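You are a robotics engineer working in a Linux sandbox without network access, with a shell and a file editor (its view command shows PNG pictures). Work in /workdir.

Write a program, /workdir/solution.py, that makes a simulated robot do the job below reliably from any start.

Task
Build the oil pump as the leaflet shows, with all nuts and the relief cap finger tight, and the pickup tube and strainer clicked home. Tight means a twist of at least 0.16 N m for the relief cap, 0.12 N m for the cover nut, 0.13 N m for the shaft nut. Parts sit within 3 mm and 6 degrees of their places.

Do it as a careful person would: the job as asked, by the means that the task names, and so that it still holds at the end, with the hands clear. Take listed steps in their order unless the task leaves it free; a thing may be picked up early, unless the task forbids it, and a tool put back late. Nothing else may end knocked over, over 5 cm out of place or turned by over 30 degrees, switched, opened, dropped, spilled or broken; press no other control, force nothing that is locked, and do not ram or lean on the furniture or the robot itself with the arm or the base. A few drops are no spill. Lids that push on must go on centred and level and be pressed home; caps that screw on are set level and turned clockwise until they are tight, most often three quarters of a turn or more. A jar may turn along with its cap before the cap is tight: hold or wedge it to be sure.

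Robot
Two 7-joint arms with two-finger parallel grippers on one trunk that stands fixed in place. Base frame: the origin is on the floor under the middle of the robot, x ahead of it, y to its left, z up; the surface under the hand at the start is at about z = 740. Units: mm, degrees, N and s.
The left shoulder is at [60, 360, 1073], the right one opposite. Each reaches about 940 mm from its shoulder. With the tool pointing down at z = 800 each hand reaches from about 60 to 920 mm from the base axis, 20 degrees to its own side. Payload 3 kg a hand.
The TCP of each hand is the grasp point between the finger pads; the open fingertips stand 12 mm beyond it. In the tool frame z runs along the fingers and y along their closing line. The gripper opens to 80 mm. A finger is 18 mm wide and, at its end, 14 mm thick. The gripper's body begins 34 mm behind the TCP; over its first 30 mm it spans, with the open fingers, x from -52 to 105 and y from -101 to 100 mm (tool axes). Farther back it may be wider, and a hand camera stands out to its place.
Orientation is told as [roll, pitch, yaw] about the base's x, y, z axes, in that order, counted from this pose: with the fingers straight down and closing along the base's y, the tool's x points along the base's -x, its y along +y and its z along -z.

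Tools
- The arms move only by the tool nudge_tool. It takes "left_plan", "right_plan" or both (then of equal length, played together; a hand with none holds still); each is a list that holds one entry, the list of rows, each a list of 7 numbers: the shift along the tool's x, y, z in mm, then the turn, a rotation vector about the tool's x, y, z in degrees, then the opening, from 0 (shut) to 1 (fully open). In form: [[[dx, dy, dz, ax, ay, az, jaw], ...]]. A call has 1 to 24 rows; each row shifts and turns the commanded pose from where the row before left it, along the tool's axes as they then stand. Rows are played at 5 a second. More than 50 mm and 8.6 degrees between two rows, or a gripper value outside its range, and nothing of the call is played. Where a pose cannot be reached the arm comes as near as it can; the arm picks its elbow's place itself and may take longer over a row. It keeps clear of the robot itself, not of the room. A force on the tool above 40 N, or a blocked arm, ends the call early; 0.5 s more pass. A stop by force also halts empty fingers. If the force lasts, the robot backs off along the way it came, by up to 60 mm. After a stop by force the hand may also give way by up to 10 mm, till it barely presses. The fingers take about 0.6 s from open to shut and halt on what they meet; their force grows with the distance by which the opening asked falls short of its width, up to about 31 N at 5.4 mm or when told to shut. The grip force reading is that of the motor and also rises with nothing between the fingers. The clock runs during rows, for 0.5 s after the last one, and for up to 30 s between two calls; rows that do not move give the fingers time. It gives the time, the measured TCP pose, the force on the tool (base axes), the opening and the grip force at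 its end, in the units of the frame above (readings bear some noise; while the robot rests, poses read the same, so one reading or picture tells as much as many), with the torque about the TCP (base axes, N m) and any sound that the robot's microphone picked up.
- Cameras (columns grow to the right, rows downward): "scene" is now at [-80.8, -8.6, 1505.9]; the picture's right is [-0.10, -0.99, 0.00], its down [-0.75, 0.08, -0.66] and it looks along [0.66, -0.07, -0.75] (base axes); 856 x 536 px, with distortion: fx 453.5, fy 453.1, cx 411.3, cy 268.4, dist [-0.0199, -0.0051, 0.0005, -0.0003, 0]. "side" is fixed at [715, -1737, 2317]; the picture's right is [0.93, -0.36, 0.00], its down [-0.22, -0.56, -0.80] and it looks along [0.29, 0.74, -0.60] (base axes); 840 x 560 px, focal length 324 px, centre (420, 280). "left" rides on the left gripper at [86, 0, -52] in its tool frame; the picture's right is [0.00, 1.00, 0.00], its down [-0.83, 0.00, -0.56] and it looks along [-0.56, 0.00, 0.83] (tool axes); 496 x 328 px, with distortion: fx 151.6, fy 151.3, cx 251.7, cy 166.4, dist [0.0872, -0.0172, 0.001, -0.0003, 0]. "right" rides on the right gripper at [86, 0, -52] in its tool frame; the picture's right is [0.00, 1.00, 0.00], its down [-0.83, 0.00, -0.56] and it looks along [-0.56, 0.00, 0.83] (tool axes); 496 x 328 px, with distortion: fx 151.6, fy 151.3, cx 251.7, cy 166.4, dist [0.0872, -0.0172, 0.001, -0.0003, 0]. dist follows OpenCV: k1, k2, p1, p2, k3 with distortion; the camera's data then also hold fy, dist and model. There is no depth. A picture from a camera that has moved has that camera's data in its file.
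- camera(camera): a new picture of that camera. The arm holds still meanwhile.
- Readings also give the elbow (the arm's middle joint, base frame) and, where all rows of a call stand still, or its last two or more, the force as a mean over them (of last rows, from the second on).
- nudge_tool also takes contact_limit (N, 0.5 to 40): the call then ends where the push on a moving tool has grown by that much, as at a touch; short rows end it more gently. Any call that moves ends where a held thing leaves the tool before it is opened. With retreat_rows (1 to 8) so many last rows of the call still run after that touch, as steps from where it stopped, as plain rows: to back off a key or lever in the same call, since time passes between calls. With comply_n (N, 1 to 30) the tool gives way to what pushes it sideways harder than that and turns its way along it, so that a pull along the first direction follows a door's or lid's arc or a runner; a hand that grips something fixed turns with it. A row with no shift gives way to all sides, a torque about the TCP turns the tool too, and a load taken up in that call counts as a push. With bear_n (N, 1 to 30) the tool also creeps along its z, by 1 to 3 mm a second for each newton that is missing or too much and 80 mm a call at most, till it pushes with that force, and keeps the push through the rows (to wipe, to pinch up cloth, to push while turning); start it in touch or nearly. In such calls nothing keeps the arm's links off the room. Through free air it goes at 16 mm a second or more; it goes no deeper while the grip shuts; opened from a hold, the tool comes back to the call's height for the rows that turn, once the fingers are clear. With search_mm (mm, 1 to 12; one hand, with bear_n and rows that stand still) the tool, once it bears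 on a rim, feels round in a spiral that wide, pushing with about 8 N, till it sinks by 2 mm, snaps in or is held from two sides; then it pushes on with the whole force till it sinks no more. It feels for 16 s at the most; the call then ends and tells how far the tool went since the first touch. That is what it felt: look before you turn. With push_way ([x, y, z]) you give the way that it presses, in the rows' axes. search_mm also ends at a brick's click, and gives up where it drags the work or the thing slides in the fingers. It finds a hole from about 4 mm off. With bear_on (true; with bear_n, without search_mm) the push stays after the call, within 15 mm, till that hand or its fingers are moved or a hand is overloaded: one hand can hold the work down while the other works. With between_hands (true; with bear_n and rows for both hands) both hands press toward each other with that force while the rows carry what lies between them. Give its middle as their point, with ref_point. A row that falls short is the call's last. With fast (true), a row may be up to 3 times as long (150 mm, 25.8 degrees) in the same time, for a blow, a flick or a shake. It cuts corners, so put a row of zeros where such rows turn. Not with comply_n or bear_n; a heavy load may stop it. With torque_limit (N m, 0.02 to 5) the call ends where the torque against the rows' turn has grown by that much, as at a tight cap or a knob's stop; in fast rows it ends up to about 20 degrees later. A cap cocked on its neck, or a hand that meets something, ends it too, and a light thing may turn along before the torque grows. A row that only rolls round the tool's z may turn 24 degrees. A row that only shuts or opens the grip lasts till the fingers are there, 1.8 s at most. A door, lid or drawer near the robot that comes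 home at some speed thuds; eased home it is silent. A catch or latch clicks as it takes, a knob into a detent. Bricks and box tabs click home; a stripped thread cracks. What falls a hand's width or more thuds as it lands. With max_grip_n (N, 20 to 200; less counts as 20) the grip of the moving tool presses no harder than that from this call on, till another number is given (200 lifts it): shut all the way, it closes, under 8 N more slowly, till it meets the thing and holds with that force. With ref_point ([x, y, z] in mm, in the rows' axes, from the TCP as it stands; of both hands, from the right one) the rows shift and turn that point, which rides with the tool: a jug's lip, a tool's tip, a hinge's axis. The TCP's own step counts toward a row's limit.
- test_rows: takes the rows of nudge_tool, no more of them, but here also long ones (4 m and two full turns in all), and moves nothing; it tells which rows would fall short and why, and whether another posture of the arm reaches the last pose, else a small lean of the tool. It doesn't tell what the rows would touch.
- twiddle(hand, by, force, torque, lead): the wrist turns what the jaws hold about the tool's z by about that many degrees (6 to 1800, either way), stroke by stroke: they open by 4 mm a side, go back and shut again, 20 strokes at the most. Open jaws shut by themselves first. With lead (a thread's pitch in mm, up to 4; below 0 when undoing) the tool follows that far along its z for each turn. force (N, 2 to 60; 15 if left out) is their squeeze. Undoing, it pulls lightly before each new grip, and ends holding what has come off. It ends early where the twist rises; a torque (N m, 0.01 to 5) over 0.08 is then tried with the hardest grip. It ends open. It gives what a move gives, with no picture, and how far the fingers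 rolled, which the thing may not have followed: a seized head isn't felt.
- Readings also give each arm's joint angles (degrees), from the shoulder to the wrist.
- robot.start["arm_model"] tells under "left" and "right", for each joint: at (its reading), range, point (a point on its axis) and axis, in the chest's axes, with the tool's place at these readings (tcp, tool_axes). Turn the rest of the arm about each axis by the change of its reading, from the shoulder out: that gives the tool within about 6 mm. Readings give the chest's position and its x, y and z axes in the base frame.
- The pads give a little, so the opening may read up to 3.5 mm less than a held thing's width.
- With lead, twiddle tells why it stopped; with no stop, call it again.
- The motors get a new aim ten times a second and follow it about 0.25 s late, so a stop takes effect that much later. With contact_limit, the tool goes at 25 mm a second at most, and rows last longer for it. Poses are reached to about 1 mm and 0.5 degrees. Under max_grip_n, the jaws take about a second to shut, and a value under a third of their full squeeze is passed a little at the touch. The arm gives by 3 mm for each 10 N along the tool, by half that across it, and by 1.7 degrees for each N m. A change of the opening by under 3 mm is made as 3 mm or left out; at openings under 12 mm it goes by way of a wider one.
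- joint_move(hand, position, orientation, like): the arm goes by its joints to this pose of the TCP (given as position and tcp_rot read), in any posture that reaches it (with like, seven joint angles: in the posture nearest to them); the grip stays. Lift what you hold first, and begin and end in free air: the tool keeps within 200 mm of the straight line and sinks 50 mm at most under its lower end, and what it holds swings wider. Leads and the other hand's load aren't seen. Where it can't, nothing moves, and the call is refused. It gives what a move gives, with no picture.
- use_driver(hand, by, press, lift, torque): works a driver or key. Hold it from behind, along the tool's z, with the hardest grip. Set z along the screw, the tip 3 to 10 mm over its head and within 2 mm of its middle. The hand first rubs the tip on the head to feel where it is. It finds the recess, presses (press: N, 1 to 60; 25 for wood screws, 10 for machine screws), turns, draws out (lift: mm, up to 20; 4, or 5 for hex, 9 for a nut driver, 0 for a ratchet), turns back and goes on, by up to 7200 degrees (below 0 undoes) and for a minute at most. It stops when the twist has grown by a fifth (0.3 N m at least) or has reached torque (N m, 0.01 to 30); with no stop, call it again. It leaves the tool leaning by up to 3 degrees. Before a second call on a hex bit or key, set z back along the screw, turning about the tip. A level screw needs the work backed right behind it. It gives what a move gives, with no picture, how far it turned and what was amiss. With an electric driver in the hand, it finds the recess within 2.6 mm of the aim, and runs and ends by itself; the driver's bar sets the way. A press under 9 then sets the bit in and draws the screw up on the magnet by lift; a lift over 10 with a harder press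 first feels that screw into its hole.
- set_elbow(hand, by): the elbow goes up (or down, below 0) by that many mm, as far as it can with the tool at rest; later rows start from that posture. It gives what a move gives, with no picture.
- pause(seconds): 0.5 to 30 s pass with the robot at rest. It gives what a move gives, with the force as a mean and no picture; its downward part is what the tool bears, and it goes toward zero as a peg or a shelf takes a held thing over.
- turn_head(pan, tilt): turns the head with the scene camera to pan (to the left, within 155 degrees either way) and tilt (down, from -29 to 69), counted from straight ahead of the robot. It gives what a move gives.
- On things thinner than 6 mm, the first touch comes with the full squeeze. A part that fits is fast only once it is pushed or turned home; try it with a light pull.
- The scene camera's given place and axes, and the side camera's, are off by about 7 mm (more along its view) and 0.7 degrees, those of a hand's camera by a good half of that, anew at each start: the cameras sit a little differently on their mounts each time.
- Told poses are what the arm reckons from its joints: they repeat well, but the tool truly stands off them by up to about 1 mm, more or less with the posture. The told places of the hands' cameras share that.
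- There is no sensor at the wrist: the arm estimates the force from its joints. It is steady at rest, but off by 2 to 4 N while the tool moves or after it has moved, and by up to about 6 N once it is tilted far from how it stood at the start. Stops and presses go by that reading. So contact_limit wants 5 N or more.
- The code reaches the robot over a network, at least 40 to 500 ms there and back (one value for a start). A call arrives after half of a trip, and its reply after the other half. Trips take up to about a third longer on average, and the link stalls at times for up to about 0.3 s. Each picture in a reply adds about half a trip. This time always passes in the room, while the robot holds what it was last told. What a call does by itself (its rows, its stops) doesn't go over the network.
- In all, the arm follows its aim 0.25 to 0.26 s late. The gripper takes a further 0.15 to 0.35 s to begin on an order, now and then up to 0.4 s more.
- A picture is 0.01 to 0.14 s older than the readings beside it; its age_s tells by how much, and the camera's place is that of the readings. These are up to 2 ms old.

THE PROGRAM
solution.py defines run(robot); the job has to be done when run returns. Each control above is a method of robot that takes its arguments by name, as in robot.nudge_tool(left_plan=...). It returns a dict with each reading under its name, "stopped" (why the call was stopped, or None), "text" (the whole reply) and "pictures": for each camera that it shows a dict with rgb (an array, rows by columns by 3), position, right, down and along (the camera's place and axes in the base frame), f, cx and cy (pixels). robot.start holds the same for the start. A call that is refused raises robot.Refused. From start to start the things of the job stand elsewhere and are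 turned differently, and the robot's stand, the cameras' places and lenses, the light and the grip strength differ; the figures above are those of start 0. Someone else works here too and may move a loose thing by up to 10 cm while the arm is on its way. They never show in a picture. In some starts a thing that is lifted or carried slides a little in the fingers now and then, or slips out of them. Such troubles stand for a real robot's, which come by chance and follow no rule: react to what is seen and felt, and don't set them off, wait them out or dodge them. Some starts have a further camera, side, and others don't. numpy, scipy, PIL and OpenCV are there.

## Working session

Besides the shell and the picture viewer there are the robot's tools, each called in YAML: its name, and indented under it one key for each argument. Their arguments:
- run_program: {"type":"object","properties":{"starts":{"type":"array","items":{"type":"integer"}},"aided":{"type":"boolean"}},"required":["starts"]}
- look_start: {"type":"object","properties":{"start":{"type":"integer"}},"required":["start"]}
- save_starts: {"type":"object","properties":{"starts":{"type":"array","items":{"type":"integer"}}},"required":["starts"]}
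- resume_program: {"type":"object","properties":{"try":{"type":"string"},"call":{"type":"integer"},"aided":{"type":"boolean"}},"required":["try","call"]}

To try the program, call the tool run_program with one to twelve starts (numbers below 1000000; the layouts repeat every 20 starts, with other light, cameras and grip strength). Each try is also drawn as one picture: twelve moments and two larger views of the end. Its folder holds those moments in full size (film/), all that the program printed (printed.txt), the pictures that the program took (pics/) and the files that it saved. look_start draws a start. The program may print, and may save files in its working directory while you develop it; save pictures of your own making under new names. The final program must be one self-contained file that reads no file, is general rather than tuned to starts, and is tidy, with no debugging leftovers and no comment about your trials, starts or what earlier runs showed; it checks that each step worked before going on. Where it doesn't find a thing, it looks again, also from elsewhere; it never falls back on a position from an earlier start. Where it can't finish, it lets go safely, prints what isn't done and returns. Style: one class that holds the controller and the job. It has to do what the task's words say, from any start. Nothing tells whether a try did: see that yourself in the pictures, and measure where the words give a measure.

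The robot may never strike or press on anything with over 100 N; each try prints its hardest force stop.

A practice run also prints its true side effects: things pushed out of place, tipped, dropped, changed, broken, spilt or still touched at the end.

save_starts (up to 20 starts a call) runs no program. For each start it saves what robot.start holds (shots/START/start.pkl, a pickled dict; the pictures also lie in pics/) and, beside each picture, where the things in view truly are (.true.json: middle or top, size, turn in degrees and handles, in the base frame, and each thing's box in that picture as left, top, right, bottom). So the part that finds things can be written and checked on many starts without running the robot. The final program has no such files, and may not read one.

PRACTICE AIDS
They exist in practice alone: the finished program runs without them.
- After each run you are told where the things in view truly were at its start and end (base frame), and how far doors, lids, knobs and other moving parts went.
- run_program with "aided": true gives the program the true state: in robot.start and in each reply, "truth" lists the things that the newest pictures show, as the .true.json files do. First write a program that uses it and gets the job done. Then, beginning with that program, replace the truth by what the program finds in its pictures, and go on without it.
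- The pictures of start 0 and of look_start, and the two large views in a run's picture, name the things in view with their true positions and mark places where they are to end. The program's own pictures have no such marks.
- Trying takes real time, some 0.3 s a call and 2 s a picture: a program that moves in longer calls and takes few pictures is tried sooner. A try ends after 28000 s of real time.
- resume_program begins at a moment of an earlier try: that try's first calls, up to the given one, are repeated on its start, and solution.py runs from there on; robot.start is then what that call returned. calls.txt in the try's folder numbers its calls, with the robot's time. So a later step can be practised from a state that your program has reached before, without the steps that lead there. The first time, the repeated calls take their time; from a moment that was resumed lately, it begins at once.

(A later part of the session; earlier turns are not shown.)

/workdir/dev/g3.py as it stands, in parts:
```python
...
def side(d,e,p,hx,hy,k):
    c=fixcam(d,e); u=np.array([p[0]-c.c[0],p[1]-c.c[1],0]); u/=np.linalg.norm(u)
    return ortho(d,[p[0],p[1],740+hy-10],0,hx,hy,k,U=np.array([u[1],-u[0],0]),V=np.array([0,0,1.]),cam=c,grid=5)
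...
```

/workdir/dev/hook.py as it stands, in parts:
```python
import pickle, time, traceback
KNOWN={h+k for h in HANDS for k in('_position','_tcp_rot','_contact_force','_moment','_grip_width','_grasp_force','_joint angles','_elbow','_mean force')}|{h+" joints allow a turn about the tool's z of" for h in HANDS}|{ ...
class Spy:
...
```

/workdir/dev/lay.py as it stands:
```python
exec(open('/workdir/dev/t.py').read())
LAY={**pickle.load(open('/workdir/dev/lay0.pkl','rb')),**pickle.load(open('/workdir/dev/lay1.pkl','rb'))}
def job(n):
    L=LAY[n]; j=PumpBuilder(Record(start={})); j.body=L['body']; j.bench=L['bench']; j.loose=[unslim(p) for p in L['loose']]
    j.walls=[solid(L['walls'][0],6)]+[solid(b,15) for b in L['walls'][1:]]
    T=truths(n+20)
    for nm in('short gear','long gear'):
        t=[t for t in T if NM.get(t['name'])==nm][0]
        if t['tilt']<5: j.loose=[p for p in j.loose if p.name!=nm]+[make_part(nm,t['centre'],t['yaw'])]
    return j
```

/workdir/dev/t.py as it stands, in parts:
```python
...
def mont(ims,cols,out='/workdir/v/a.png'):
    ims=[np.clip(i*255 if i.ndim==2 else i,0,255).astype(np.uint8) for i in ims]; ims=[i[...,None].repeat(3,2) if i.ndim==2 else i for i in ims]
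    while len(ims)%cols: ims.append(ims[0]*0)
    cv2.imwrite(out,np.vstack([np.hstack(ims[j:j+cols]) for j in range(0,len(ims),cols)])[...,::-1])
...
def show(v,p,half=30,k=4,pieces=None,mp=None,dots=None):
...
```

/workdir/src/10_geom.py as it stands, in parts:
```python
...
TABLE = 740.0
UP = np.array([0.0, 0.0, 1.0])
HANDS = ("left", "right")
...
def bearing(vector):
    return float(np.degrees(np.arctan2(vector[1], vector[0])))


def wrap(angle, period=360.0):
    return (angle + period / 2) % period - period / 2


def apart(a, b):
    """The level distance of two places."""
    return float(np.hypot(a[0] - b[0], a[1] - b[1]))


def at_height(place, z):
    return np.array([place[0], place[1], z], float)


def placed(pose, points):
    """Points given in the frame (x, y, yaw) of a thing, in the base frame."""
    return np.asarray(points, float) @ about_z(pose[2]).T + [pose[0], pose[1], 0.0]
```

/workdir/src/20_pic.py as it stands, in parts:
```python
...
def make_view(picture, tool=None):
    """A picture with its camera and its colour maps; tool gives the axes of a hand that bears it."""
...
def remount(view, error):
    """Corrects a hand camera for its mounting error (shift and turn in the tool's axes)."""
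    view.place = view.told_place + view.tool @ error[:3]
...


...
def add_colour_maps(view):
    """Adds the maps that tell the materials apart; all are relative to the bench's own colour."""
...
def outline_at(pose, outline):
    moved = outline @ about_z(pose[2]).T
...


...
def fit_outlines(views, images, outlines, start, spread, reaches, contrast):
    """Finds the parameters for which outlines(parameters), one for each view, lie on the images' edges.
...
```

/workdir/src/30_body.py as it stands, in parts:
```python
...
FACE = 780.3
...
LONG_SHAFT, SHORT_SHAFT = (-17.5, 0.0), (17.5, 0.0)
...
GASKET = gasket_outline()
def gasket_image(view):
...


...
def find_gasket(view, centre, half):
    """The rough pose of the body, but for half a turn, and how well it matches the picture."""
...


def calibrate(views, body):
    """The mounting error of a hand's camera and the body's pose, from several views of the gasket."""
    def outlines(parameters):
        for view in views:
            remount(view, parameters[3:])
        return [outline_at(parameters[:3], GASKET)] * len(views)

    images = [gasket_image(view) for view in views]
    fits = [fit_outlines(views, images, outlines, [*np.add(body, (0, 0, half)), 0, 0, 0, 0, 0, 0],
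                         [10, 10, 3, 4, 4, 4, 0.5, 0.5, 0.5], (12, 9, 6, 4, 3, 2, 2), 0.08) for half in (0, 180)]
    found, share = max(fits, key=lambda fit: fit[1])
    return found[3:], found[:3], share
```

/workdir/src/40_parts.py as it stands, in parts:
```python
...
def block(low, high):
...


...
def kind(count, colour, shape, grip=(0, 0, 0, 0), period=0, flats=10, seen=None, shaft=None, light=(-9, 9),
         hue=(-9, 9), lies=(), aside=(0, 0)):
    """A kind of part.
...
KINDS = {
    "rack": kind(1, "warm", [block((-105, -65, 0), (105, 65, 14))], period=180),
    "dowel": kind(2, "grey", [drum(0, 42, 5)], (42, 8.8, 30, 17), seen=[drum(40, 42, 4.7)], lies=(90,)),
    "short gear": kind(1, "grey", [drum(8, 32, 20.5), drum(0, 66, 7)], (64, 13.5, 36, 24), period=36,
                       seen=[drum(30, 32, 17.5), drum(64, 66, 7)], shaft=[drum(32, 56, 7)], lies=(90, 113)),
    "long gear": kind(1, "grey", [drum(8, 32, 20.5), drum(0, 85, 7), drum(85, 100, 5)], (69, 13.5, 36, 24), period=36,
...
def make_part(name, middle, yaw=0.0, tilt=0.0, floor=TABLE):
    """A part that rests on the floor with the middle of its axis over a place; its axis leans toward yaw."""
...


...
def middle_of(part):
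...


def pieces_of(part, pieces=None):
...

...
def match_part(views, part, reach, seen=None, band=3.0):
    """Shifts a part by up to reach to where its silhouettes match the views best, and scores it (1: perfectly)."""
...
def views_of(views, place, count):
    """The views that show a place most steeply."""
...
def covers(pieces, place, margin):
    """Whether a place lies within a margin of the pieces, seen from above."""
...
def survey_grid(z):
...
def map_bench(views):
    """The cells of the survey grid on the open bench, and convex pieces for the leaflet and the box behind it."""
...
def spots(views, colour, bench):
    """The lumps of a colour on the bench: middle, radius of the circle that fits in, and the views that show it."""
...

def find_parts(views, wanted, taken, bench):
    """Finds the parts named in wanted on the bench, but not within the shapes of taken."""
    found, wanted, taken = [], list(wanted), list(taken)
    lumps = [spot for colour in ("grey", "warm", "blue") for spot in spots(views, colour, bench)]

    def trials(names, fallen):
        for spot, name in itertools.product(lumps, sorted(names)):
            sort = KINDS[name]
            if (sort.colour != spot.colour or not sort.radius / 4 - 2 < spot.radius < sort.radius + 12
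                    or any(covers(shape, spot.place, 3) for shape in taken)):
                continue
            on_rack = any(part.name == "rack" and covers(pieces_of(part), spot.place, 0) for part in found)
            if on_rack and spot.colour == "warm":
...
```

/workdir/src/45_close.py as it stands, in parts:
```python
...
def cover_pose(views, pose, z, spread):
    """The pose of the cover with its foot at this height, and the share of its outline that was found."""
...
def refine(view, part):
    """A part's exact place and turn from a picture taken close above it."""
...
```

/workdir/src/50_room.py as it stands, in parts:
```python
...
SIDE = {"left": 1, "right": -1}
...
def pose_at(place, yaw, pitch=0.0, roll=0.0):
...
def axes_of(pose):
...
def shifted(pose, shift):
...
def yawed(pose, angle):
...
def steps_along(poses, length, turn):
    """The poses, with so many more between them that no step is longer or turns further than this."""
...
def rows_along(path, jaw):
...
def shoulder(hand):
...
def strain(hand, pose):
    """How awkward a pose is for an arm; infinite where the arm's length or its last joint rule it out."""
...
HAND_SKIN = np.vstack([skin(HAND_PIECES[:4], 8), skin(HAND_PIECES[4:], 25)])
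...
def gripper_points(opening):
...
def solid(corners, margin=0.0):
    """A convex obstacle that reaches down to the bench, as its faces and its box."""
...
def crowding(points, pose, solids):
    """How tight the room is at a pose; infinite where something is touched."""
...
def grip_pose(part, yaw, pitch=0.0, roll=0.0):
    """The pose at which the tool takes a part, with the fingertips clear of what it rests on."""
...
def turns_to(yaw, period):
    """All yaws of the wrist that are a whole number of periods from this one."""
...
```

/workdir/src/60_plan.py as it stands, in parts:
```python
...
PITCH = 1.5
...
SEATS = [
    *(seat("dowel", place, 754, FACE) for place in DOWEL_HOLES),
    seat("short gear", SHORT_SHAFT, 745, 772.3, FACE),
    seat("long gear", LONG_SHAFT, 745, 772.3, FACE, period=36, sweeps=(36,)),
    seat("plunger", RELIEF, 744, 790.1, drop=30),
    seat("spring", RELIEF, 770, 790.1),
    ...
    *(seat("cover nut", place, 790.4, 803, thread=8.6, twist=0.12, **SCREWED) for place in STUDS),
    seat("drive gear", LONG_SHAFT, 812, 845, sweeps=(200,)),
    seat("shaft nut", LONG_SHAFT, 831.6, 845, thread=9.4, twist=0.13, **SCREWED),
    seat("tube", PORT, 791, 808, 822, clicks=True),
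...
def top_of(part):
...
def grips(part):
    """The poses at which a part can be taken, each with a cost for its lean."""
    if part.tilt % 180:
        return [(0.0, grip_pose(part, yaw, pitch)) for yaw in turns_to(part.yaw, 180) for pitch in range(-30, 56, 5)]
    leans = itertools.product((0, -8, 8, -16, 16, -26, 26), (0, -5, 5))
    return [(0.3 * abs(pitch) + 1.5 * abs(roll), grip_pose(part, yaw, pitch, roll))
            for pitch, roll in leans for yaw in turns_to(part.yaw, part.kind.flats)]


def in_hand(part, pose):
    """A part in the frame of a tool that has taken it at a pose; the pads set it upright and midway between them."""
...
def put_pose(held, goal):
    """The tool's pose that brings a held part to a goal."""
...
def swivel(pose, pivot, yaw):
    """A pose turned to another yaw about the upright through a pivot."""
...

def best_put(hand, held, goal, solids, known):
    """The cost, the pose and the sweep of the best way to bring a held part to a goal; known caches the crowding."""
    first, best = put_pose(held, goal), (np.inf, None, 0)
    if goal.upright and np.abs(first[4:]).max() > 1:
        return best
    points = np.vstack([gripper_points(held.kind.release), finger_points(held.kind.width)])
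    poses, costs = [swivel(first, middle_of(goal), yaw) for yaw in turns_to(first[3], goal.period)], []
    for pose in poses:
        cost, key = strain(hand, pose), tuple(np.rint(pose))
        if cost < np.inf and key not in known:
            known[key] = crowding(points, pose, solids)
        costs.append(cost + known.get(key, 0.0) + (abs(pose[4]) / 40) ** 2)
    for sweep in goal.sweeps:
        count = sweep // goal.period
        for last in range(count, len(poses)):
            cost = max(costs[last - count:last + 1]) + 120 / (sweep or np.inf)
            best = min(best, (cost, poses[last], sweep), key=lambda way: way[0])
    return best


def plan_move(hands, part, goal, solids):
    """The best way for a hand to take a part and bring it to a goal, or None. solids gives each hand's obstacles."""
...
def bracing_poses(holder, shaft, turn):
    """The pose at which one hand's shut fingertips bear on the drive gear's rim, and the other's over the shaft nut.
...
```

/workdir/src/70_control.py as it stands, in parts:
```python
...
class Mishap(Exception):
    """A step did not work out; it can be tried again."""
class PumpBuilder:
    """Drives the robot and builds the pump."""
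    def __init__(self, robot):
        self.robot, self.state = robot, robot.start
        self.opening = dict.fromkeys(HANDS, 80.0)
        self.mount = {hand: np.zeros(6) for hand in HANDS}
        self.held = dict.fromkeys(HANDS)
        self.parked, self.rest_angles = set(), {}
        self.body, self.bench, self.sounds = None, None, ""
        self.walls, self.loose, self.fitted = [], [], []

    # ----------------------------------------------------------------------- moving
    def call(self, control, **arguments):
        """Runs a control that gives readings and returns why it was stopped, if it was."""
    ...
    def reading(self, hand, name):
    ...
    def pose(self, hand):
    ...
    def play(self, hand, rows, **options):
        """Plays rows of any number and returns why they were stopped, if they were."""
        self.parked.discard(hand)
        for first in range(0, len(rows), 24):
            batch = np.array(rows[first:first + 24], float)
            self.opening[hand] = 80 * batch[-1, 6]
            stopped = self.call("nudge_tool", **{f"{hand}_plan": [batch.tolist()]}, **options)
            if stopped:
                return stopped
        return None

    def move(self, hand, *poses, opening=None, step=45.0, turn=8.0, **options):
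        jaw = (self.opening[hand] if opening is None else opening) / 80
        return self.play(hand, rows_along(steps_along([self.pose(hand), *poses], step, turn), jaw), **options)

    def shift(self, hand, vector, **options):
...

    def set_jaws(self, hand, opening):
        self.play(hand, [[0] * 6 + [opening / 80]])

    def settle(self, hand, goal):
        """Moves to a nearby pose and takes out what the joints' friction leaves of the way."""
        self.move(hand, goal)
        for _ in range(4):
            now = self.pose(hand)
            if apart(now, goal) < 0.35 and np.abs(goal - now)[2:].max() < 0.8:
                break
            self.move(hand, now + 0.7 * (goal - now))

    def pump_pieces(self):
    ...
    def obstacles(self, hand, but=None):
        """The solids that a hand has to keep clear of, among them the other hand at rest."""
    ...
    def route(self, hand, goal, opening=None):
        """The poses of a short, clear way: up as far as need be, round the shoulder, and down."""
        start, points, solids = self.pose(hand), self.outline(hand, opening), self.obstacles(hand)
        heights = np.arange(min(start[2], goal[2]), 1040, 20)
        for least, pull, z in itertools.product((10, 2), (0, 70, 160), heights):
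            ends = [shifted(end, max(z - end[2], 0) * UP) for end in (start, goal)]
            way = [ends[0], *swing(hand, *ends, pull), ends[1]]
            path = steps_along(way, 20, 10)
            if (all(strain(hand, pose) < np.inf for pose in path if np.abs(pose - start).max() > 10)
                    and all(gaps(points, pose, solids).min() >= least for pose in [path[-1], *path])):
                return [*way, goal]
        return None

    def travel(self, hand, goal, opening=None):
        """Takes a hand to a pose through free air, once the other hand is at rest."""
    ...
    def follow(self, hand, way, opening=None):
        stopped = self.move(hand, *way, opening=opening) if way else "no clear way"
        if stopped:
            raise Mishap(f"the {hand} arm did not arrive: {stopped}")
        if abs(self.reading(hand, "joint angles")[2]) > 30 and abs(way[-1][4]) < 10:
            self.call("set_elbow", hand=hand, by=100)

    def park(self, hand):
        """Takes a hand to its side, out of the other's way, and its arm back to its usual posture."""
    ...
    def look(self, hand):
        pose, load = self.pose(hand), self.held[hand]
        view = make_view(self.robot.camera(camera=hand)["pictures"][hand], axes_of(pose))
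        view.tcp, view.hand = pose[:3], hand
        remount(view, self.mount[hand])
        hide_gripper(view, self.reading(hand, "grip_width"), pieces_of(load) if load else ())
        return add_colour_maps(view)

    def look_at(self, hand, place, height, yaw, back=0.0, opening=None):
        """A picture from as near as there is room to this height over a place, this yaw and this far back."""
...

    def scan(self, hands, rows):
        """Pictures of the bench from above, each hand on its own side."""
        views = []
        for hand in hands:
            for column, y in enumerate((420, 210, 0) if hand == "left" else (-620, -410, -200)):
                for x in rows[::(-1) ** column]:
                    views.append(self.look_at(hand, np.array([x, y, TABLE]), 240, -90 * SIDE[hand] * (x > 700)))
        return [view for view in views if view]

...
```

```bash
cd /workdir; python - <<'E'
p='/workdir/src/60_plan.py'; s=open(p).read()
s=s.replace('''        return [(0.0, grip_pose(part, yaw, pitch)) for yaw in turns_to(part.yaw, 180) for pitch in range(-30, 56, 5)]''',
'''        return [((pitch / 40) ** 2, grip_pose(part, yaw, pitch))
                for yaw in turns_to(part.yaw, 180) for pitch in range(-30, 56, 5)]''')
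s=s.replace('''    if goal.upright and np.abs(first[4:]).max() > 1:''','''    if np.abs(first[4:]).max() > goal.lean:''')
s=s.replace('''def best_put(''','''def goal_for(part, period=10, sweeps=(0,), lean=58.5):
    """Where a part is to be put, but for whole periods of turn; the tool may lean by so much there."""
    return Record(**vars(part), period=period, sweeps=sweeps, lean=lean)


def best_put(''')
open(p,'w').write(s)

p='/workdir/src/40_parts.py'; s=open(p).read()
s=s.replace('''def find_parts(views, wanted, taken, bench):
    """Finds the parts named in wanted on the bench, but not within the shapes of taken."""
    found, wanted, taken = [], list(wanted), list(taken)
    lumps = [spot for colour in ("grey", "warm", "blue") for spot in spots(views, colour, bench)]
''','''def find_parts(views, wanted, known, pump, bench):
    """The known parts and those of the wanted kinds that the views show on the bench beside them and the pump."""
    found, wanted = list(known), list(wanted)
    taken = [pump] + [pieces_of(part) for part in known if part.name != "rack"]
    lumps = [spot for colour in sorted({KINDS[name].colour for name in wanted}) for spot in spots(views, colour, bench)]
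''')
open(p,'w').write(s)

p='/workdir/src/70_control.py'; s=open(p).read()
a=s.index('    def scan(self'); 
s=s[:a]
s=s.replace('''            if stopped:
                return stopped
        return None

    def move(''','''            if self.held[hand] and self.reading(hand, "grip_width") < self.held[hand].kind.width / 2:
                self.last_seen[self.held[hand].name], self.held[hand] = self.pose(hand)[:3], None
                raise Mishap("it slipped out of the fingers")
            if stopped:
                return stopped
        return None

    def move(''')
s=s.replace('''        self.walls, self.loose, self.fitted = [], [], []
''','''        self.walls, self.loose, self.fitted, self.last_seen = [], [], [], {}
        self.tooth_yaw = 0.0
''')
s=s.replace('''    def set_jaws(self''','''    def lower(self, hand, z, step=2.0):
        """Lowers a hand gently to a height, or till it touches something."""
        return self.shift(hand, (z - self.pose(hand)[2]) * UP, step=step, contact_limit=7)

    def set_jaws(self''')
s=s.replace('''        heights = np.arange(min(start[2], goal[2]), 1040, 20)
''','''        heights = np.arange(min(start[2], goal[2]), 1040, 20)
        tallest = max([part.kind.height for part in self.loose] + [0]) * (apart(start, goal) > 130)
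        solids.append(solid(block((0, -1000, TABLE), (1200, 1000, TABLE + tallest))))
''')
open(p,'w').write(s)
E
cat > src/75_find.py <<'E'
    def scan(self, places):
        """Pictures of the bench from above these places, each taken by the hand of that side."""
        hands = [HANDS[int(y < -100)] for _, y in places]
        views = [self.look_at(hand, np.array([x, y, TABLE]), 240, -90 * SIDE[hand] * (x > 700))
                 for hand, (x, y) in sorted(zip(hands, places), key=lambda stop: stop[0] in self.parked)]
        return [view for view in views if view]

    def scan_rows(self, rows):
        columns = enumerate((420, 210, 0, -200, -410, -620))
        return self.scan([(x, y) for column, y in columns for x in rows[::(-1) ** column]])

    def map_room(self, views):
        self.bench, (leaflet, *boxes) = map_bench(views)
        self.walls = [solid(leaflet, 6)] + [solid(box, 15) for box in boxes]

    def calibrate_cameras(self, views):
        """Finds the body and, from its gasket, how each hand's camera sits on its mount."""
        guesses, tried = [find_gasket(view, (600, -100), (330, 450)) for view in views], []
        for _ in range(4):
            for hand in HANDS:
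                self.park(hand)
            scene = add_colour_maps(make_view(self.robot.camera(camera="scene")["pictures"]["scene"]))
            guesses.append(find_gasket(scene, (600, -100), (330, 450)))
            self.body = max(guesses, key=lambda guess: guess[1] - sum(apart(guess[0], at) < 30 for at in tried))[0]
            centre, shares = at_height(self.body, FACE), []
            tried.append(centre)
            for hand in sorted(HANDS, key=lambda hand: apart(shoulder(hand), centre)):
                yaw = bearing(centre - shoulder(hand))
                close = [self.look_at(hand, centre, height, yaw + turn, back)
                         for turn, height, back in ((0, 200, 0), (0, 130, 90), (80, 130, 30), (-80, 130, 30))]
                close = [view for view in close if view]
                start = self.body if shares else find_gasket(close[1], centre, (45, 45))[0]
                self.mount[hand], found, share = calibrate(close, start)
                self.body = self.body if shares else found
                shares.append(share)
            if min(shares) > 0.7:
                return
        raise Mishap("the pump's body was not found")

    def survey(self):
        """Finds the body, the bench's free room and the parts."""
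        views = self.scan_rows((300, 450))
        self.map_room(views)
        self.calibrate_cameras(views[1::3])
        for view in views:
            remount(view, self.mount[view.hand])
        views += self.scan_rows((605, 760))
        self.map_room(views)
        self.update_map(views)
        for part in [part for part in self.loose if part.score < 0.42 and part.name != "rack"]:
            self.forget(part)
            self.search(part.name)

    def update_map(self, views):
        """Adds to the map those parts that it lacks and that the views show."""
        wanted = ["rack"] + [seat.name for seat in SEATS[len(self.fitted):]]
        for part in self.loose:
            wanted.remove(part.name)
        self.loose = find_parts(views, wanted, self.loose, self.pump_pieces(), self.bench)

    def forget(self, part):
        self.loose = [other for other in self.loose if other is not part]
        self.last_seen[part.name] = middle_of(part)

    def search(self, name):
        """Looks for a part round the place where it was last seen or, failing that, all over the bench."""
        count, near = len(self.loose), self.last_seen.pop(name, None)
        if near is not None:
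            self.update_map(self.scan([near[:2] + way for way in ((-150, 80), (-150, -80), (0, -80), (0, 80))]))
        if len(self.loose) == count:
            views = self.scan_rows((330, 480, 630, 780))
            self.loose = [part for part in self.loose if match_part(views_of(views, part.foot, 4), part, 6).score > 0.25]
            self.update_map(views)

    def inspect(self, hand, part, yaw):
        """A part as it shows from close above; it takes the place of the roughly known one on the map."""
        sort, top = part.kind, at_height(middle_of(part), top_of(part))
        view = self.look_at(hand, top, 70 + 0.7 * sort.radius, yaw, 10 + 0.4 * sort.radius, sort.opening)
        found = refine(view, part) if view else part
        self.forget(part)
        if found.score < 0.3 or apart(middle_of(found), top) > 7:
            raise Mishap("it is no longer where it was seen")
        self.loose.append(found)
        return found

    def locate_body(self, hand, yaw):
        """Measures where the body stands now, by its gasket or by the cover on it."""
        covered = any(seat.name == "cover" for seat in self.fitted)
        for height, turn in ((130, 0), (130, 60), (190, -60)):
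            view = self.look_at(hand, at_height(self.body, FACE), height, yaw + turn, 45)
            if view is None:
                continue
            if covered:
                found, share = cover_pose([view], self.body, FACE + 0.2, (4, 4, 3))
            else:
                found, share = gasket_pose(view, self.body, 130 if turn else 0)
            if share > 0.45:
                self.body = found
                return
        raise Mishap("the pump's body was not found")

E
cat > src/80_job.py <<'E'
    # ----------------------------------------------------------------------- taking and setting down

    def seat_goal(self, seat):
        """Where a part is held when it is home, or when it is let go to sink home by itself."""
        yaw = self.body[2] + (18 - self.tooth_yaw) * (seat.name == "long gear")
        part = make_part(seat.name, placed(self.body, [*seat.place, 0]), yaw, 0, seat.foot + seat.drop)
        return goal_for(part, seat.period, seat.sweeps, 1 if seat.thread else 58.5)

    def plan(self, part, goal, hands=HANDS):
        return plan_move(hands, part, goal, {hand: self.obstacles(hand, part) for hand in hands})

    def free_spots(self, part, near):
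        """Places on the bench with room all round for a part, those first that are near and easy to reach."""
        cells = survey_grid(TABLE)[::15, ::15][ndimage.binary_erosion(self.bench, iterations=45)[::15, ::15]]
        things = [self.pump_pieces()] + [pieces_of(other) for other in self.loose if other is not part]
        cells = [cell for cell in cells if not any(covers(thing, cell, part.kind.radius + 45) for thing in things)]
        costs = [apart(cell, near) / 300 + sum(min(strain(hand, pose_at(cell + 30 * UP, 0)), 2) for hand in HANDS)
                 + sum(covers(thing, cell, part.kind.radius + 80) for thing in things) / 2 for cell in cells]
        spots_found = []
        for index in np.argsort(costs):
            if all(apart(cells[index], other) > 70 for other in spots_found):
                spots_found.append(cells[index])
        return spots_found[:8]

    def stopovers(self, part, near):
        """Goals on the bench for a part: first those that leave it standing, then those that right it part of the way."""
        tilts = [77.1] if part.name == "tube" else [0] + [tilt for tilt in part.kind.lies if tilt < part.tilt]
        for tilt, spot in itertools.product(tilts, self.free_spots(part, near)):
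            if tilt == 0 and part.name != "cover":
                yield goal_for(make_part(part.name, spot))
            else:
                yield from (goal_for(make_part(part.name, spot, yaw, tilt), 360) for yaw in (180, 135, 225, 90, 270, 0))

    def next_move(self, part, seat, hands=HANDS):
        """The plan that takes a part to its seat or else to a place on the bench from which it can be taken there."""
        plan = self.plan(part, self.seat_goal(seat), hands)
        if plan and plan.cost < 9:
            return Record(**vars(plan), direct=True)
        for goal in self.stopovers(part, middle_of(part)):
            relay = self.plan(part, goal, hands)
            if relay:
                solids = {hand: self.obstacles(hand, part) for hand in HANDS}
                onward = plan_move(HANDS, goal, self.seat_goal(seat), solids)
                if (onward and onward.cost < 9) or (goal.tilt and part.name != "tube"):
                    return Record(**vars(relay), direct=False)
        return plan and Record(**vars(plan), direct=True)

    def choose(self, seat):
        """The loose part for a seat that is easiest to bring there, and the plan for it."""
        if not any(part.name == seat.name for part in self.loose):
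            self.search(seat.name)
        parts = [part for part in self.loose if part.name == seat.name]
        plans = [(part, plan) for part in parts for plan in [self.next_move(part, seat)] if plan]
        if not plans:
            for part in parts:
                self.forget(part)
            raise Mishap("there is no way to take it" if parts else "it was not found")
        return min(plans, key=lambda choice: (not choice[1].direct, choice[1].cost))

    def fetch(self, seat):
        """Takes up the part for a seat, by way of the bench if need be, and returns the plan for putting it in."""
        for _ in range(4):
            part, plan = self.choose(seat)
            if plan.direct and seat.name in ("cover", "tube"):
                self.locate_body(plan.hand, plan.put[3])
            for sure in (False, True):
                part = self.inspect(plan.hand, part, plan.pick[3])
                plan = self.next_move(part, seat, [plan.hand])
                if plan is None or self.hover(plan, part) or sure:
                    break
            if plan:
                self.grasp(plan, part)
                if plan.direct:
                    return plan
                self.set_down(plan.hand, plan.goal, plan.put[3])
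        raise Mishap("there is no way to take it")

    def hover(self, plan, part):
        """Takes the open hand over a part and tells whether the part is still there."""
        self.travel(plan.hand, shifted(plan.pick, (top_of(part) + 29 - plan.pick[2]) * UP), part.kind.opening)
        found = match_part([self.look(plan.hand)], part, 12)
        return found.score > 0.3 and apart(found.foot, part.foot) < 3

    def grasp(self, plan, part):
        hand, pick = plan.hand, plan.pick
        self.settle(hand, at_height(pick, self.pose(hand)[2]).tolist() + pick[3:].tolist())
        self.forget(part)
        if self.move(hand, pick, step=5, contact_limit=8) and self.pose(hand)[2] > pick[2] + 2:
            raise Mishap("the fingers met something on their way down")
        self.settle(hand, pick)
        held = in_hand(part, pose_at(self.pose(hand)[:3], *pick[3:]))
        self.set_jaws(hand, 0)
        if abs(self.reading(hand, "grip_width") - part.kind.width) > 2.5:
            self.set_jaws(hand, part.kind.opening)
            raise Mishap("the fingers did not close on it")
        self.held[hand] = held

    def put_at(self, hand, goal, yaw):
        """The pose, of about this yaw, at which the part in a hand is at its goal."""
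        put = put_pose(self.held[hand], goal)
        return swivel(put, middle_of(goal), yaw + wrap(put[3] - yaw, goal.period))

    def release(self, hand):
        sort, self.held[hand] = self.held[hand].kind, None
        self.set_jaws(hand, sort.release)

    def set_down(self, hand, goal, yaw):
        """Stands or lays the part in a hand on the bench."""
        put = self.put_at(hand, goal, yaw)
        self.travel(hand, shifted(put, 14 * UP))
        self.lower(hand, put[2] - 2)
        axes = axes_of(put) @ self.held[hand].axes
        self.loose.append(make_part(goal.name, middle_of(goal), bearing(axes[:, 0] + axes[:, 2]), goal.tilt))
        self.release(hand)

    def recover(self, hand):
        """Frees a hand after a mishap; what it holds goes back on the bench."""
        if self.pose(hand)[2] < 900:
            self.shift(hand, 30 * UP, step=8)
        if self.held[hand]:
            solids = self.obstacles(hand)
            for goal in self.stopovers(self.held[hand], self.pose(hand)):
                put = best_put(hand, self.held[hand], goal, solids, {})[1]
                if put is not None:
                    self.set_down(hand, goal, put[3])
                    break

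    # ----------------------------------------------------------------------- fitting

    def feel_for_hole(self, hand):
        down = axes_of(self.pose(hand)).T @ -UP
        self.play(hand, [[0] * 7] * 3, bear_n=10, search_mm=3.5, push_way=down.tolist())

    def insert(self, hand, seat, put):
        """Lowers the part in a hand into its place, as far as it goes without force."""
        def over(foot):
            return shifted(put, (foot - seat.foot - seat.drop) * UP)

        def engaged():
            return self.pose(hand)[2] < (over(seat.entry)[2] + end) / 2 - 2 * (seat.name == "drive gear")

        end = put[2] + seat.thread
        self.travel(hand, over(seat.top + 12))
        if not self.move(hand, over(seat.entry + 4), step=4, contact_limit=7):
            self.settle(hand, over(seat.entry + 4))
        for attempt in range(6):
            self.lower(hand, end - 2.5 * (not seat.drop))
            foot = self.pose(hand)[2] - put[2] + seat.foot + seat.drop
            if self.pose(hand)[2] < end + 1.5 or (attempt and engaged()):
                return
            if seat.name == "long gear" and 760 < foot < 770.7 and attempt < 5:
                self.move(hand, over(foot + 3))
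                self.settle(hand, swivel(over(foot + 3), put[:3], put[3] - (8, 28, 16, 22, 0)[attempt]))
            elif seat.name == "drive gear" and 820 < foot < 836:
                self.wind_down(hand, put, plan_sweep=200)
            elif not engaged():
                self.feel_for_hole(hand)
        raise Mishap("it did not go in")

    def wind_down(self, hand, put, plan_sweep):
        """Turns the drive gear under a light push till its slot drops over the shaft's flats."""
        start = self.pose(hand)
        for yaw in np.arange(start[3] - 40, put[3] - plan_sweep - 1, -40):
            self.move(hand, swivel(self.pose(hand), put[:3], yaw), turn=5, bear_n=6)
            if self.pose(hand)[2] < start[2] - 4:
                return
        self.shift(hand, 4 * UP)
        self.move(hand, swivel(self.pose(hand), put[:3], put[3]))

    def feel_top(self, hand, seat):
        """Sets the fingertips on a part that the hand has let go, and returns how far above its seat it stands."""
        sort, start = KINDS[seat.name], self.pose(hand)
        place = placed(self.body, [*np.add(seat.place, sort.hold[:2]), seat.foot + sort.height + 12.3])
        opening, solids = (sort.width - 8) * (sort.width > 20), self.obstacles(hand)
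        points = gripper_points(opening)
        poses = [pose_at(place, start[3] + turn, pitch) for pitch in (0, start[4]) for turn in (0, 30, -30, 60, -60)]
        touch = min(poses, key=lambda pose: strain(hand, pose) + crowding(points, pose, solids)
                    + np.abs(pose - start)[3] / 20 + abs(pose[4]) / 4)
        touch[2] += 9 * np.sin(np.radians(abs(touch[4])))
        self.move(hand, at_height(start, touch[2] + 10).tolist() + start[3:].tolist(), shifted(touch, 10 * UP))
        self.set_jaws(hand, opening)
        self.lower(hand, touch[2] - 5)
        return self.pose(hand)[2] - touch[2]

    def press_home(self, hand, most):
        """Pushes down, by no more than most, till something clicks; tells whether it did."""
        start = self.pose(hand)[2]
        while "snap" not in self.sounds and self.pose(hand)[2] > start - most:
            if self.shift(hand, -2 * UP) or self.reading(hand, "contact_force")[2] > 31:
                break
        return "snap" in self.sounds

    def fit(self, seat):
        """Brings a part to its seat and makes sure that it is home."""
        plan = self.fetch(seat)
        hand = plan.hand
        if seat.name not in ("cover", "tube"):
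            self.locate_body(hand, plan.put[3])
        put = self.put_at(hand, self.seat_goal(seat), plan.put[3])
        self.sounds = ""
        self.insert(hand, seat, put)
        if seat.thread:
            self.screw(hand, seat, put, plan.sweep)
            return
        if seat.name == "short gear":
            self.tooth_yaw = bearing(axes_of(self.pose(hand)) @ self.held[hand].axes[:, 0]) - self.body[2]
        if seat.clicks:
            self.press_home(hand, 7)
        self.release(hand)
        if seat.drop:
            return
        proud = self.feel_top(hand, seat)
        if proud > 1.5 or (seat.clicks and "snap" not in self.sounds):
            before = self.pose(hand)[2]
            self.press_home(hand, proud + 3)
            proud -= before - self.pose(hand)[2]
        if abs(proud) > 3 or (seat.clicks and "snap" not in self.sounds):
            raise Mishap(f"it stands {proud:.0f} mm off its seat")

    # ----------------------------------------------------------------------- screwing

    def run_down(self, hand, seat, put, sweep):
        """Starts a nut on its thread and spins it down to a little short of its seat; returns the tool's pose then."""
        count = int(np.ceil(sweep / 24))
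        turn, jaw = sweep / count, KINDS[seat.name].release / 80
        self.play(hand, [[0] * 7] * 2 + [[0, 0, 0, 0, 0, turn, 0]] * count, bear_n=8, torque_limit=0.4)
        self.release(hand)
        for done in np.arange(sweep, (seat.thread / PITCH - 0.75) * 360 - sweep, sweep):
            now = self.pose(hand)
            aim = shifted(put, (seat.thread - PITCH * done / 360) * UP)
            fix = axes_of(now).T @ (aim - now)[:3] * 0.7
            rows = [[*fix, 0, 0, 0, jaw]] + [[0, 0, 0, 0, 0, (now[3] - aim[3]) / count, jaw]] * count + [[0] * 7]
            if self.play(hand, rows + [[0, 0, PITCH * turn / 360, 0, 0, turn, 0]] * count, torque_limit=0.4):
                break
        self.set_jaws(hand, 80 * jaw)

    def tighten(self, hand, seat, start, sweep, strokes):
        """Turns a nut in short steps from a start pose on, till it holds its twist with some to spare."""
        sort, pivot = KINDS[seat.name], placed(self.body, [*seat.place, 0])
        for _ in range(strokes):
            self.move(hand, *[swivel(start, pivot, yaw) for yaw in np.linspace(self.pose(hand)[3], start[3], 4)[1:]])
            self.settle(hand, start)
            slack = self.reading(hand, "moment")[2]
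            for turn in range(15, sweep + 1, 15):
                if self.opening[hand]:
                    self.set_jaws(hand, 0)
                if self.reading(hand, "grip_width") < sort.width - 3:
                    raise Mishap("it has come off its thread")
                self.play(hand, rows_along(steps_along([swivel(start, pivot, start[3] - turn + ahead)
                                                        for ahead in (15, 0)], 45, 8), 0))
                if (self.reading(hand, "moment")[2] - slack > seat.twist
                        or self.reading(hand, "grip_width") > sort.width + 0.5):
                    self.call("pause", seconds=0.5)
                    loaded = self.reading(hand, "moment")[2]
                    self.set_jaws(hand, sort.release)
                    slack = self.reading(hand, "moment")[2]
                    if loaded - slack > 1.35 * seat.twist:
                        return
            self.set_jaws(hand, sort.release)
        raise Mishap("it did not get tight")

    def screw(self, hand, seat, put, sweep):
        self.run_down(hand, seat, put, sweep)
        if seat.name != "shaft nut":
            self.tighten(hand, seat, shifted(put, 0.5 * UP), sweep, 4 * 360 // sweep)
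            return
        self.park(hand)
        holder, brace, start = self.plan_bracing(put)
        turner = HANDS[holder == "left"]
        self.travel(holder, shifted(brace, -50 * axes_of(brace)[:, 2]), 0)
        self.move(holder, shifted(brace, -8 * axes_of(brace)[:, 2]), step=10, contact_limit=10)
        self.move(holder, shifted(brace, 6 * axes_of(brace)[:, 2]), step=2, contact_limit=6)
        self.play(holder, [[0] * 7] * 3, bear_n=20, bear_on=True)
        try:
            self.follow(turner, self.route(turner, shifted(start, 25 * UP), 33), 33)
            self.tighten(turner, seat, start, 60, 24)
        finally:
            self.set_jaws(turner, 33)
            self.park(turner)
            self.shift(holder, -50 * axes_of(brace)[:, 2], step=10)

    def plan_bracing(self, put):
        """Which hand keeps the drive gear from turning, where, and the pose at which the other takes the shaft nut."""
        shaft, ways = placed(self.body, [*LONG_SHAFT, 0]), []
        for holder, turn in itertools.product(HANDS, (0, -10, 10, -20, 20, -30, 30)):
            turner, (brace, start) = HANDS[holder == "left"], bracing_poses(holder, shaft, turn)
            start[3] += wrap(put[3] - start[3], 60)
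            solids = self.obstacles(holder)
            cost = abs(turn) / 10 + max(strain(turner, yawed(start, -ahead)) for ahead in (0, 60)) + strain(holder, brace)
            cost += sum(crowding(HAND_SKIN, shifted(brace, -back * axes_of(brace)[:, 2]), solids) for back in (0, 25))
            ways.append((cost, holder, brace, start))
        cost, *way = min(ways, key=lambda way: way[0])
        if cost == np.inf:
            raise Mishap("there is no room to hold the drive gear")
        return way

    # ----------------------------------------------------------------------- the job

    def attempt(self, step, name):
        """Tries a step several times; tells whether it worked."""
        for _ in range(6):
            try:
                step()
                return True
            except (Mishap, self.robot.Refused) as trouble:
                print(f"{name}: {trouble}")
            for hand in set(HANDS) - self.parked:
                try:
                    self.recover(hand)
                except (Mishap, self.robot.Refused) as trouble:
                    print(f"{name}: {trouble}")
        return False

    def build(self):
        if self.attempt(self.survey, "survey"):
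            for seat in SEATS:
                if not self.attempt(functools.partial(self.fit, seat), seat.name):
                    break
                self.fitted.append(seat)
        for hand in sorted(HANDS, key=lambda hand: hand in self.parked):
            self.attempt(functools.partial(self.park, hand), f"{hand} arm")
        left = [seat.name for seat in SEATS[len(self.fitted):]]
        print("Not fitted: " + ", ".join(left) if left else "The pump is built.")


def run(robot):
    PumpBuilder(robot).build()
E
python - <<'E'
p='/workdir/src/30_body.py'; s=open(p).read()
s=s.replace('''def calibrate(views''','''def gasket_pose(view, body, reach):
    """The body's exact pose, which lies within reach of the given one, and the share of the gasket that was found."""
    if reach:
        rough = find_gasket(view, body, (reach + 90, reach + 90))[0]
        body = [*rough[:2], body[2] + wrap(rough[2] - body[2], 180)]
    return fit_outlines([view], [gasket_image(view)], lambda pose: [outline_at(pose, GASKET)], body, (5, 5, 3),
                        (6, 4, 3, 2, 2), 0.08)


def calibrate(views''')
open(p,'w').write(s)
p='/workdir/src/70_control.py'; s=open(p).read()
s=s.replace('''        self.move(hand, goal)
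        for _ in range(4):''','''        goal = np.array(goal)
        self.move(hand, goal)
        for _ in range(4):''')
s=s.replace('''steps_along([self.pose(hand), *poses], step, turn)''','''steps_along(np.array([self.pose(hand), *poses]), step, turn)''')
open(p,'w').write(s.rstrip('\n')+'\n\n')
E
cat > dev/r3.py <<'E'
exec(open('/workdir/dev/lay.py').read())
I=lambda a:np.rint(a).astype(int).tolist()
for n in range(int(sys.argv[1]),20,2):
    j=job(n); o=[]; t0=time.time(); j.search=lambda n:None
    for s in SEATS:
        try:
          for k in range(4):
            part,pl=j.choose(s); j.forget(part)
            if not pl.direct or pl.cost>5 or np.abs(pl.pick[4:]).max()>0: o.append(f'{"" if pl.direct else "RELAY "}{s.name} {pl.hand[0]} c{pl.cost:.1f} {I(pl.pick)}->{I(pl.put[3:] if pl.direct else pl.put)}')
            if pl.direct: break
            j.loose.append(make_part(s.name,middle_of(pl.goal),pl.goal.yaw if pl.goal.period==360 else part.yaw+pl.put[3]-pl.pick[3],pl.goal.tilt))
          if s.name=='shaft nut':
            h,b,st=j.plan_bracing(pl.put); o.append(f'brace {h[0]} {I(b[3])} {I(st[3])}')
        except Mishap as m: o.append(f'{s.name.upper()} {m}')
        j.fitted.append(s)
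    print(n,round(time.time()-t0),' | '.join(o),flush=True)
E
(OMP_NUM_THREADS=1 python dev/r3.py 0 > /tmp/a0 2>&1 & OMP_NUM_THREADS=1 python dev/r3.py 1 > /tmp/a1 2>&1; wait); cat /tmp/a0 /tmp/a1 | sort -n
```

```text
    def scan(self, places):
    def scan(self, places):
    exec(open('/workdir/dev/lay.py').read())
    exec(open('/workdir/dev/lay.py').read())
    ~~~~^^^^^^^^^^^^^^^^^^^^^^^^^^^^^^^^^^^^
    ~~~~^^^^^^^^^^^^^^^^^^^^^^^^^^^^^^^^^^^^
  File "/workdir/dev/r3.py", line 1, in <module>
  File "/workdir/dev/r3.py", line 1, in <module>
  File "/workdir/src/75_find.py", line 1
  File "/workdir/src/75_find.py", line 1
  File "<string>", line 1, in <module>
  File "<string>", line 1, in <module>
  File "<string>", line 2, in <module>
  File "<string>", line 2, in <module>
IndentationError: unexpected indent
IndentationError: unexpected indent
Traceback (most recent call last):
Traceback (most recent call last):
```

```bash
cd /workdir; sed -i "2s#.*#_s=''.join(open(f).read() for f in sorted(glob.glob('/workdir/src/[1-8]*.py'))); open('/tmp/all.py','w').write(_s); exec(compile(_s,'/tmp/all.py','exec'))#" dev/t.py
(OMP_NUM_THREADS=1 python dev/r3.py 0 > /tmp/a0 2>&1 & OMP_NUM_THREADS=1 python dev/r3.py 1 > /tmp/a1 2>&1; wait); cat /tmp/a0 /tmp/a1 | sort -n
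```

```text
  more, put, sweep = best_put(hand, in_hand(part, pick), goal, solids[hand], known)
/tmp/all.py:919: UserWarning: Gimbal lock detected. Setting third angle to zero since it is not possible to uniquely determine all angles.
0 7 brace r 90 -43 | tube r c3.5 [445, -36, 771, 83, 25, 0]->[77, -52, 0]
1 7 RELAY short gear l c2.7 [696, 60, 755, -188, 15, 0]->[427, 310, 766, 0, 38, 0] | short gear r c3.3 [420, 310, 763, 180, 55, 0]->[132, -35, 0] | brace r 90 -53 | tube r c2.4 [709, 16, 770, 132, 35, 0]->[72, -42, 0]
2 7 RELAY cover r c0.6 [597, -359, 765, 37, 0, 0]->[615, -455, 765, 180, 0, 0] | cover nut r c5.6 [340, -390, 756, 60, 0, 0]->[53, 0, 0] | cover nut r c5.9 [284, -528, 756, 60, 0, 0]->[53, 0, 0] | brace l -90 138 | tube l c2.0 [383, -47, 770, -27, 40, 0]->[-62, -37, 0]
3 6 brace r 90 -44 | tube l c2.9 [791, 352, 770, -108, -30, 0]->[-159, 47, 0]
4 7 brace r 90 -56 | tube l c2.4 [575, 383, 770, -180, 40, 0]->[-81, -37, 0]
5 8 brace r 90 -40 | tube l c2.6 [844, 306, 770, -70, -30, 0]->[-130, 47, 0]
6 13 RELAY relief cap l c3.4 [856, 295, 764, -74, -8, 0]->[480, 161, 764, -70, -8, 0] | RELAY shaft nut l c3.3 [520, -75, 758, 0, -8, 0]->[479, -140, 758, -20, -8, 0] | brace l -90 136 | TUBE there is no way to take it
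7 8 brace l -90 140 | tube r c2.1 [508, 142, 770, 177, 40, 0]->[100, -37, 0]
8 12 RELAY cover nut l c3.3 [306, -104, 758, 0, -8, 0]->[360, 71, 758, -90, -8, 0] | brace l -90 142 | RELAY tube r c0.6 [659, -121, 771, -18, 0, 0]->[575, 35, 771, 135, 0, 0] | tube r c2.2 [573, 37, 770, 135, 40, 0]->[77, -37, 0]
9 8 plunger l c7.0 [854, 304, 773, -50, -16, 0]->[-114, -16, 0] | brace r 90 -44 | tube l c2.3 [608, 87, 770, -45, 30, 0]->[-74, -47, 0]
10 10 cover r c6.2 [649, -478, 767, 185, -16, 0]->[52, -16, 0] | brace l -90 132 | TUBE there is no way to take it
11 30 spring l c6.5 [768, 151, 780, -40, -16, 0]->[-38, -16, 0] | COVER NUT there is no way to take it | COVER NUT it was not found | COVER NUT it was not found | COVER NUT it was not found | brace r 80 -48 | RELAY tube l c1.2 [732, 67, 771, 8, 5, 0]->[475, -80, 771, -180, 5, 0] | tube r c2.3 [472, -80, 770, 180, 40, 0]->[2, -37, 0]
12 9 cover r c8.9 [650, -242, 770, -89, 0, -5]->[90, 0, 0] | brace l -90 130 | tube l c2.3 [635, 270, 770, 15, 35, 0]->[-80, -42, 0]
13 11 RELAY cover r c0.9 [740, -173, 765, 57, 0, 0]->[765, -215, 765, 180, 0, 0] | RELAY cover nut r c3.7 [709, -38, 758, 180, -8, 0]->[480, 159, 758, 100, -8, 0] | brace l -90 140 | tube l c2.2 [612, 498, 770, 85, 40, 0]->[-70, -37, 0]
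14 9 RELAY shaft nut r c5.8 [525, -189, 759, 60, -16, 0]->[449, -231, 759, 60, -16, 0] | brace l -90 143 | RELAY tube l c2.2 [767, 83, 771, -155, 20, 0]->[656, -20, 771, 0, 20, 0] | tube r c2.7 [653, -20, 771, 180, 25, 0]->[113, -52, 0]
15 9 brace l -90 148 | tube l c2.9 [416, 171, 771, -170, -20, 0]->[-177, 57, 0]
16 10 dowel l c6.6 [640, 334, 788, -50, -16, 0]->[-18, -16, 0] | cover nut r c5.4 [589, -84, 756, 0, 0, 0]->[57, 0, 0] | brace l -60 182 | tube r c2.0 [465, 165, 770, 165, 40, 0]->[102, -37, 0]
17 7 short gear l c3.5 [855, 188, 805, -43, -8, 0]->[-109, -8, 0] | spring r c3.8 [801, -42, 779, 40, -8, 0]->[101, -8, 0] | brace r 90 -39 | tube r c2.5 [765, 35, 770, 60, -30, 0]->[101, 47, 0]
18 8 long gear l c7.1 [783, 100, 810, 0, -8, 0]->[-15, -8, 0] | bush l c5.8 [850, 214, 771, -50, -8, 0]->[-9, -8, 0] | bush r c8.5 [795, 26, 772, 10, -16, 0]->[131, -16, 0] | brace r 90 -59 | RELAY tube r c2.9 [653, -57, 771, -12, 0, 0]->[445, -50, 771, 0, 0, 0] | tube r c2.2 [442, -50, 770, 180, 40, 0]->[51, -37, 0]
19 9 dowel r c6.4 [680, 191, 788, 50, -16, 0]->[28, -16, 0] | short gear l c3.9 [821, 88, 805, -34, -8, 0]->[-72, -8, 0] | COVER NUT it was not found | brace r 90 -52 | RELAY tube r c0.6 [597, -155, 771, -8, -5, 0]->[505, -110, 771, 180, -5, 0] | tube r c2.1 [503, -110, 770, 180, 35, 0]->[108, -42, 0]
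```

```bash
cd /workdir; cat > dev/r4.py <<'E'
exec(open('/workdir/dev/lay.py').read())
ims=[]
for n in (6,10,11,14):
    j=job(n); im=np.zeros((700,1100,3),np.uint8)
    f=lambda P:np.rint(np.c_[500-P[:,1],950-P[:,0]]).astype(np.int32)
    g=survey_grid(0)[j.bench]; q=f(g); ok=(q[:,0]>=0)&(q[:,0]<1100)&(q[:,1]>=0)&(q[:,1]<700); im[q[ok,1],q[ok,0]]=(0,120,0)
    for w in LAY[n]['walls']: cv2.polylines(im,[cv2.convexHull(f(w))],True,(255,255,255),2)
    for pc in j.pump_pieces(): cv2.polylines(im,[cv2.convexHull(f(pc))],True,(0,200,255),2)
    for p in j.loose:
        for pc in pieces_of(p): cv2.polylines(im,[cv2.convexHull(f(pc))],True,(255,200,0),1)
        cv2.putText(im,p.name,tuple(f(p.foot[None])[0]+10),0,.5,(255,100,100))
    cv2.putText(im,str(n),(10,30),0,1,(255,255,255)); ims.append(cv2.resize(im,None,fx=.75,fy=.75,interpolation=cv2.INTER_AREA))
mont(ims,2)
E
python dev/r4.py
```

```text
(no output)
```

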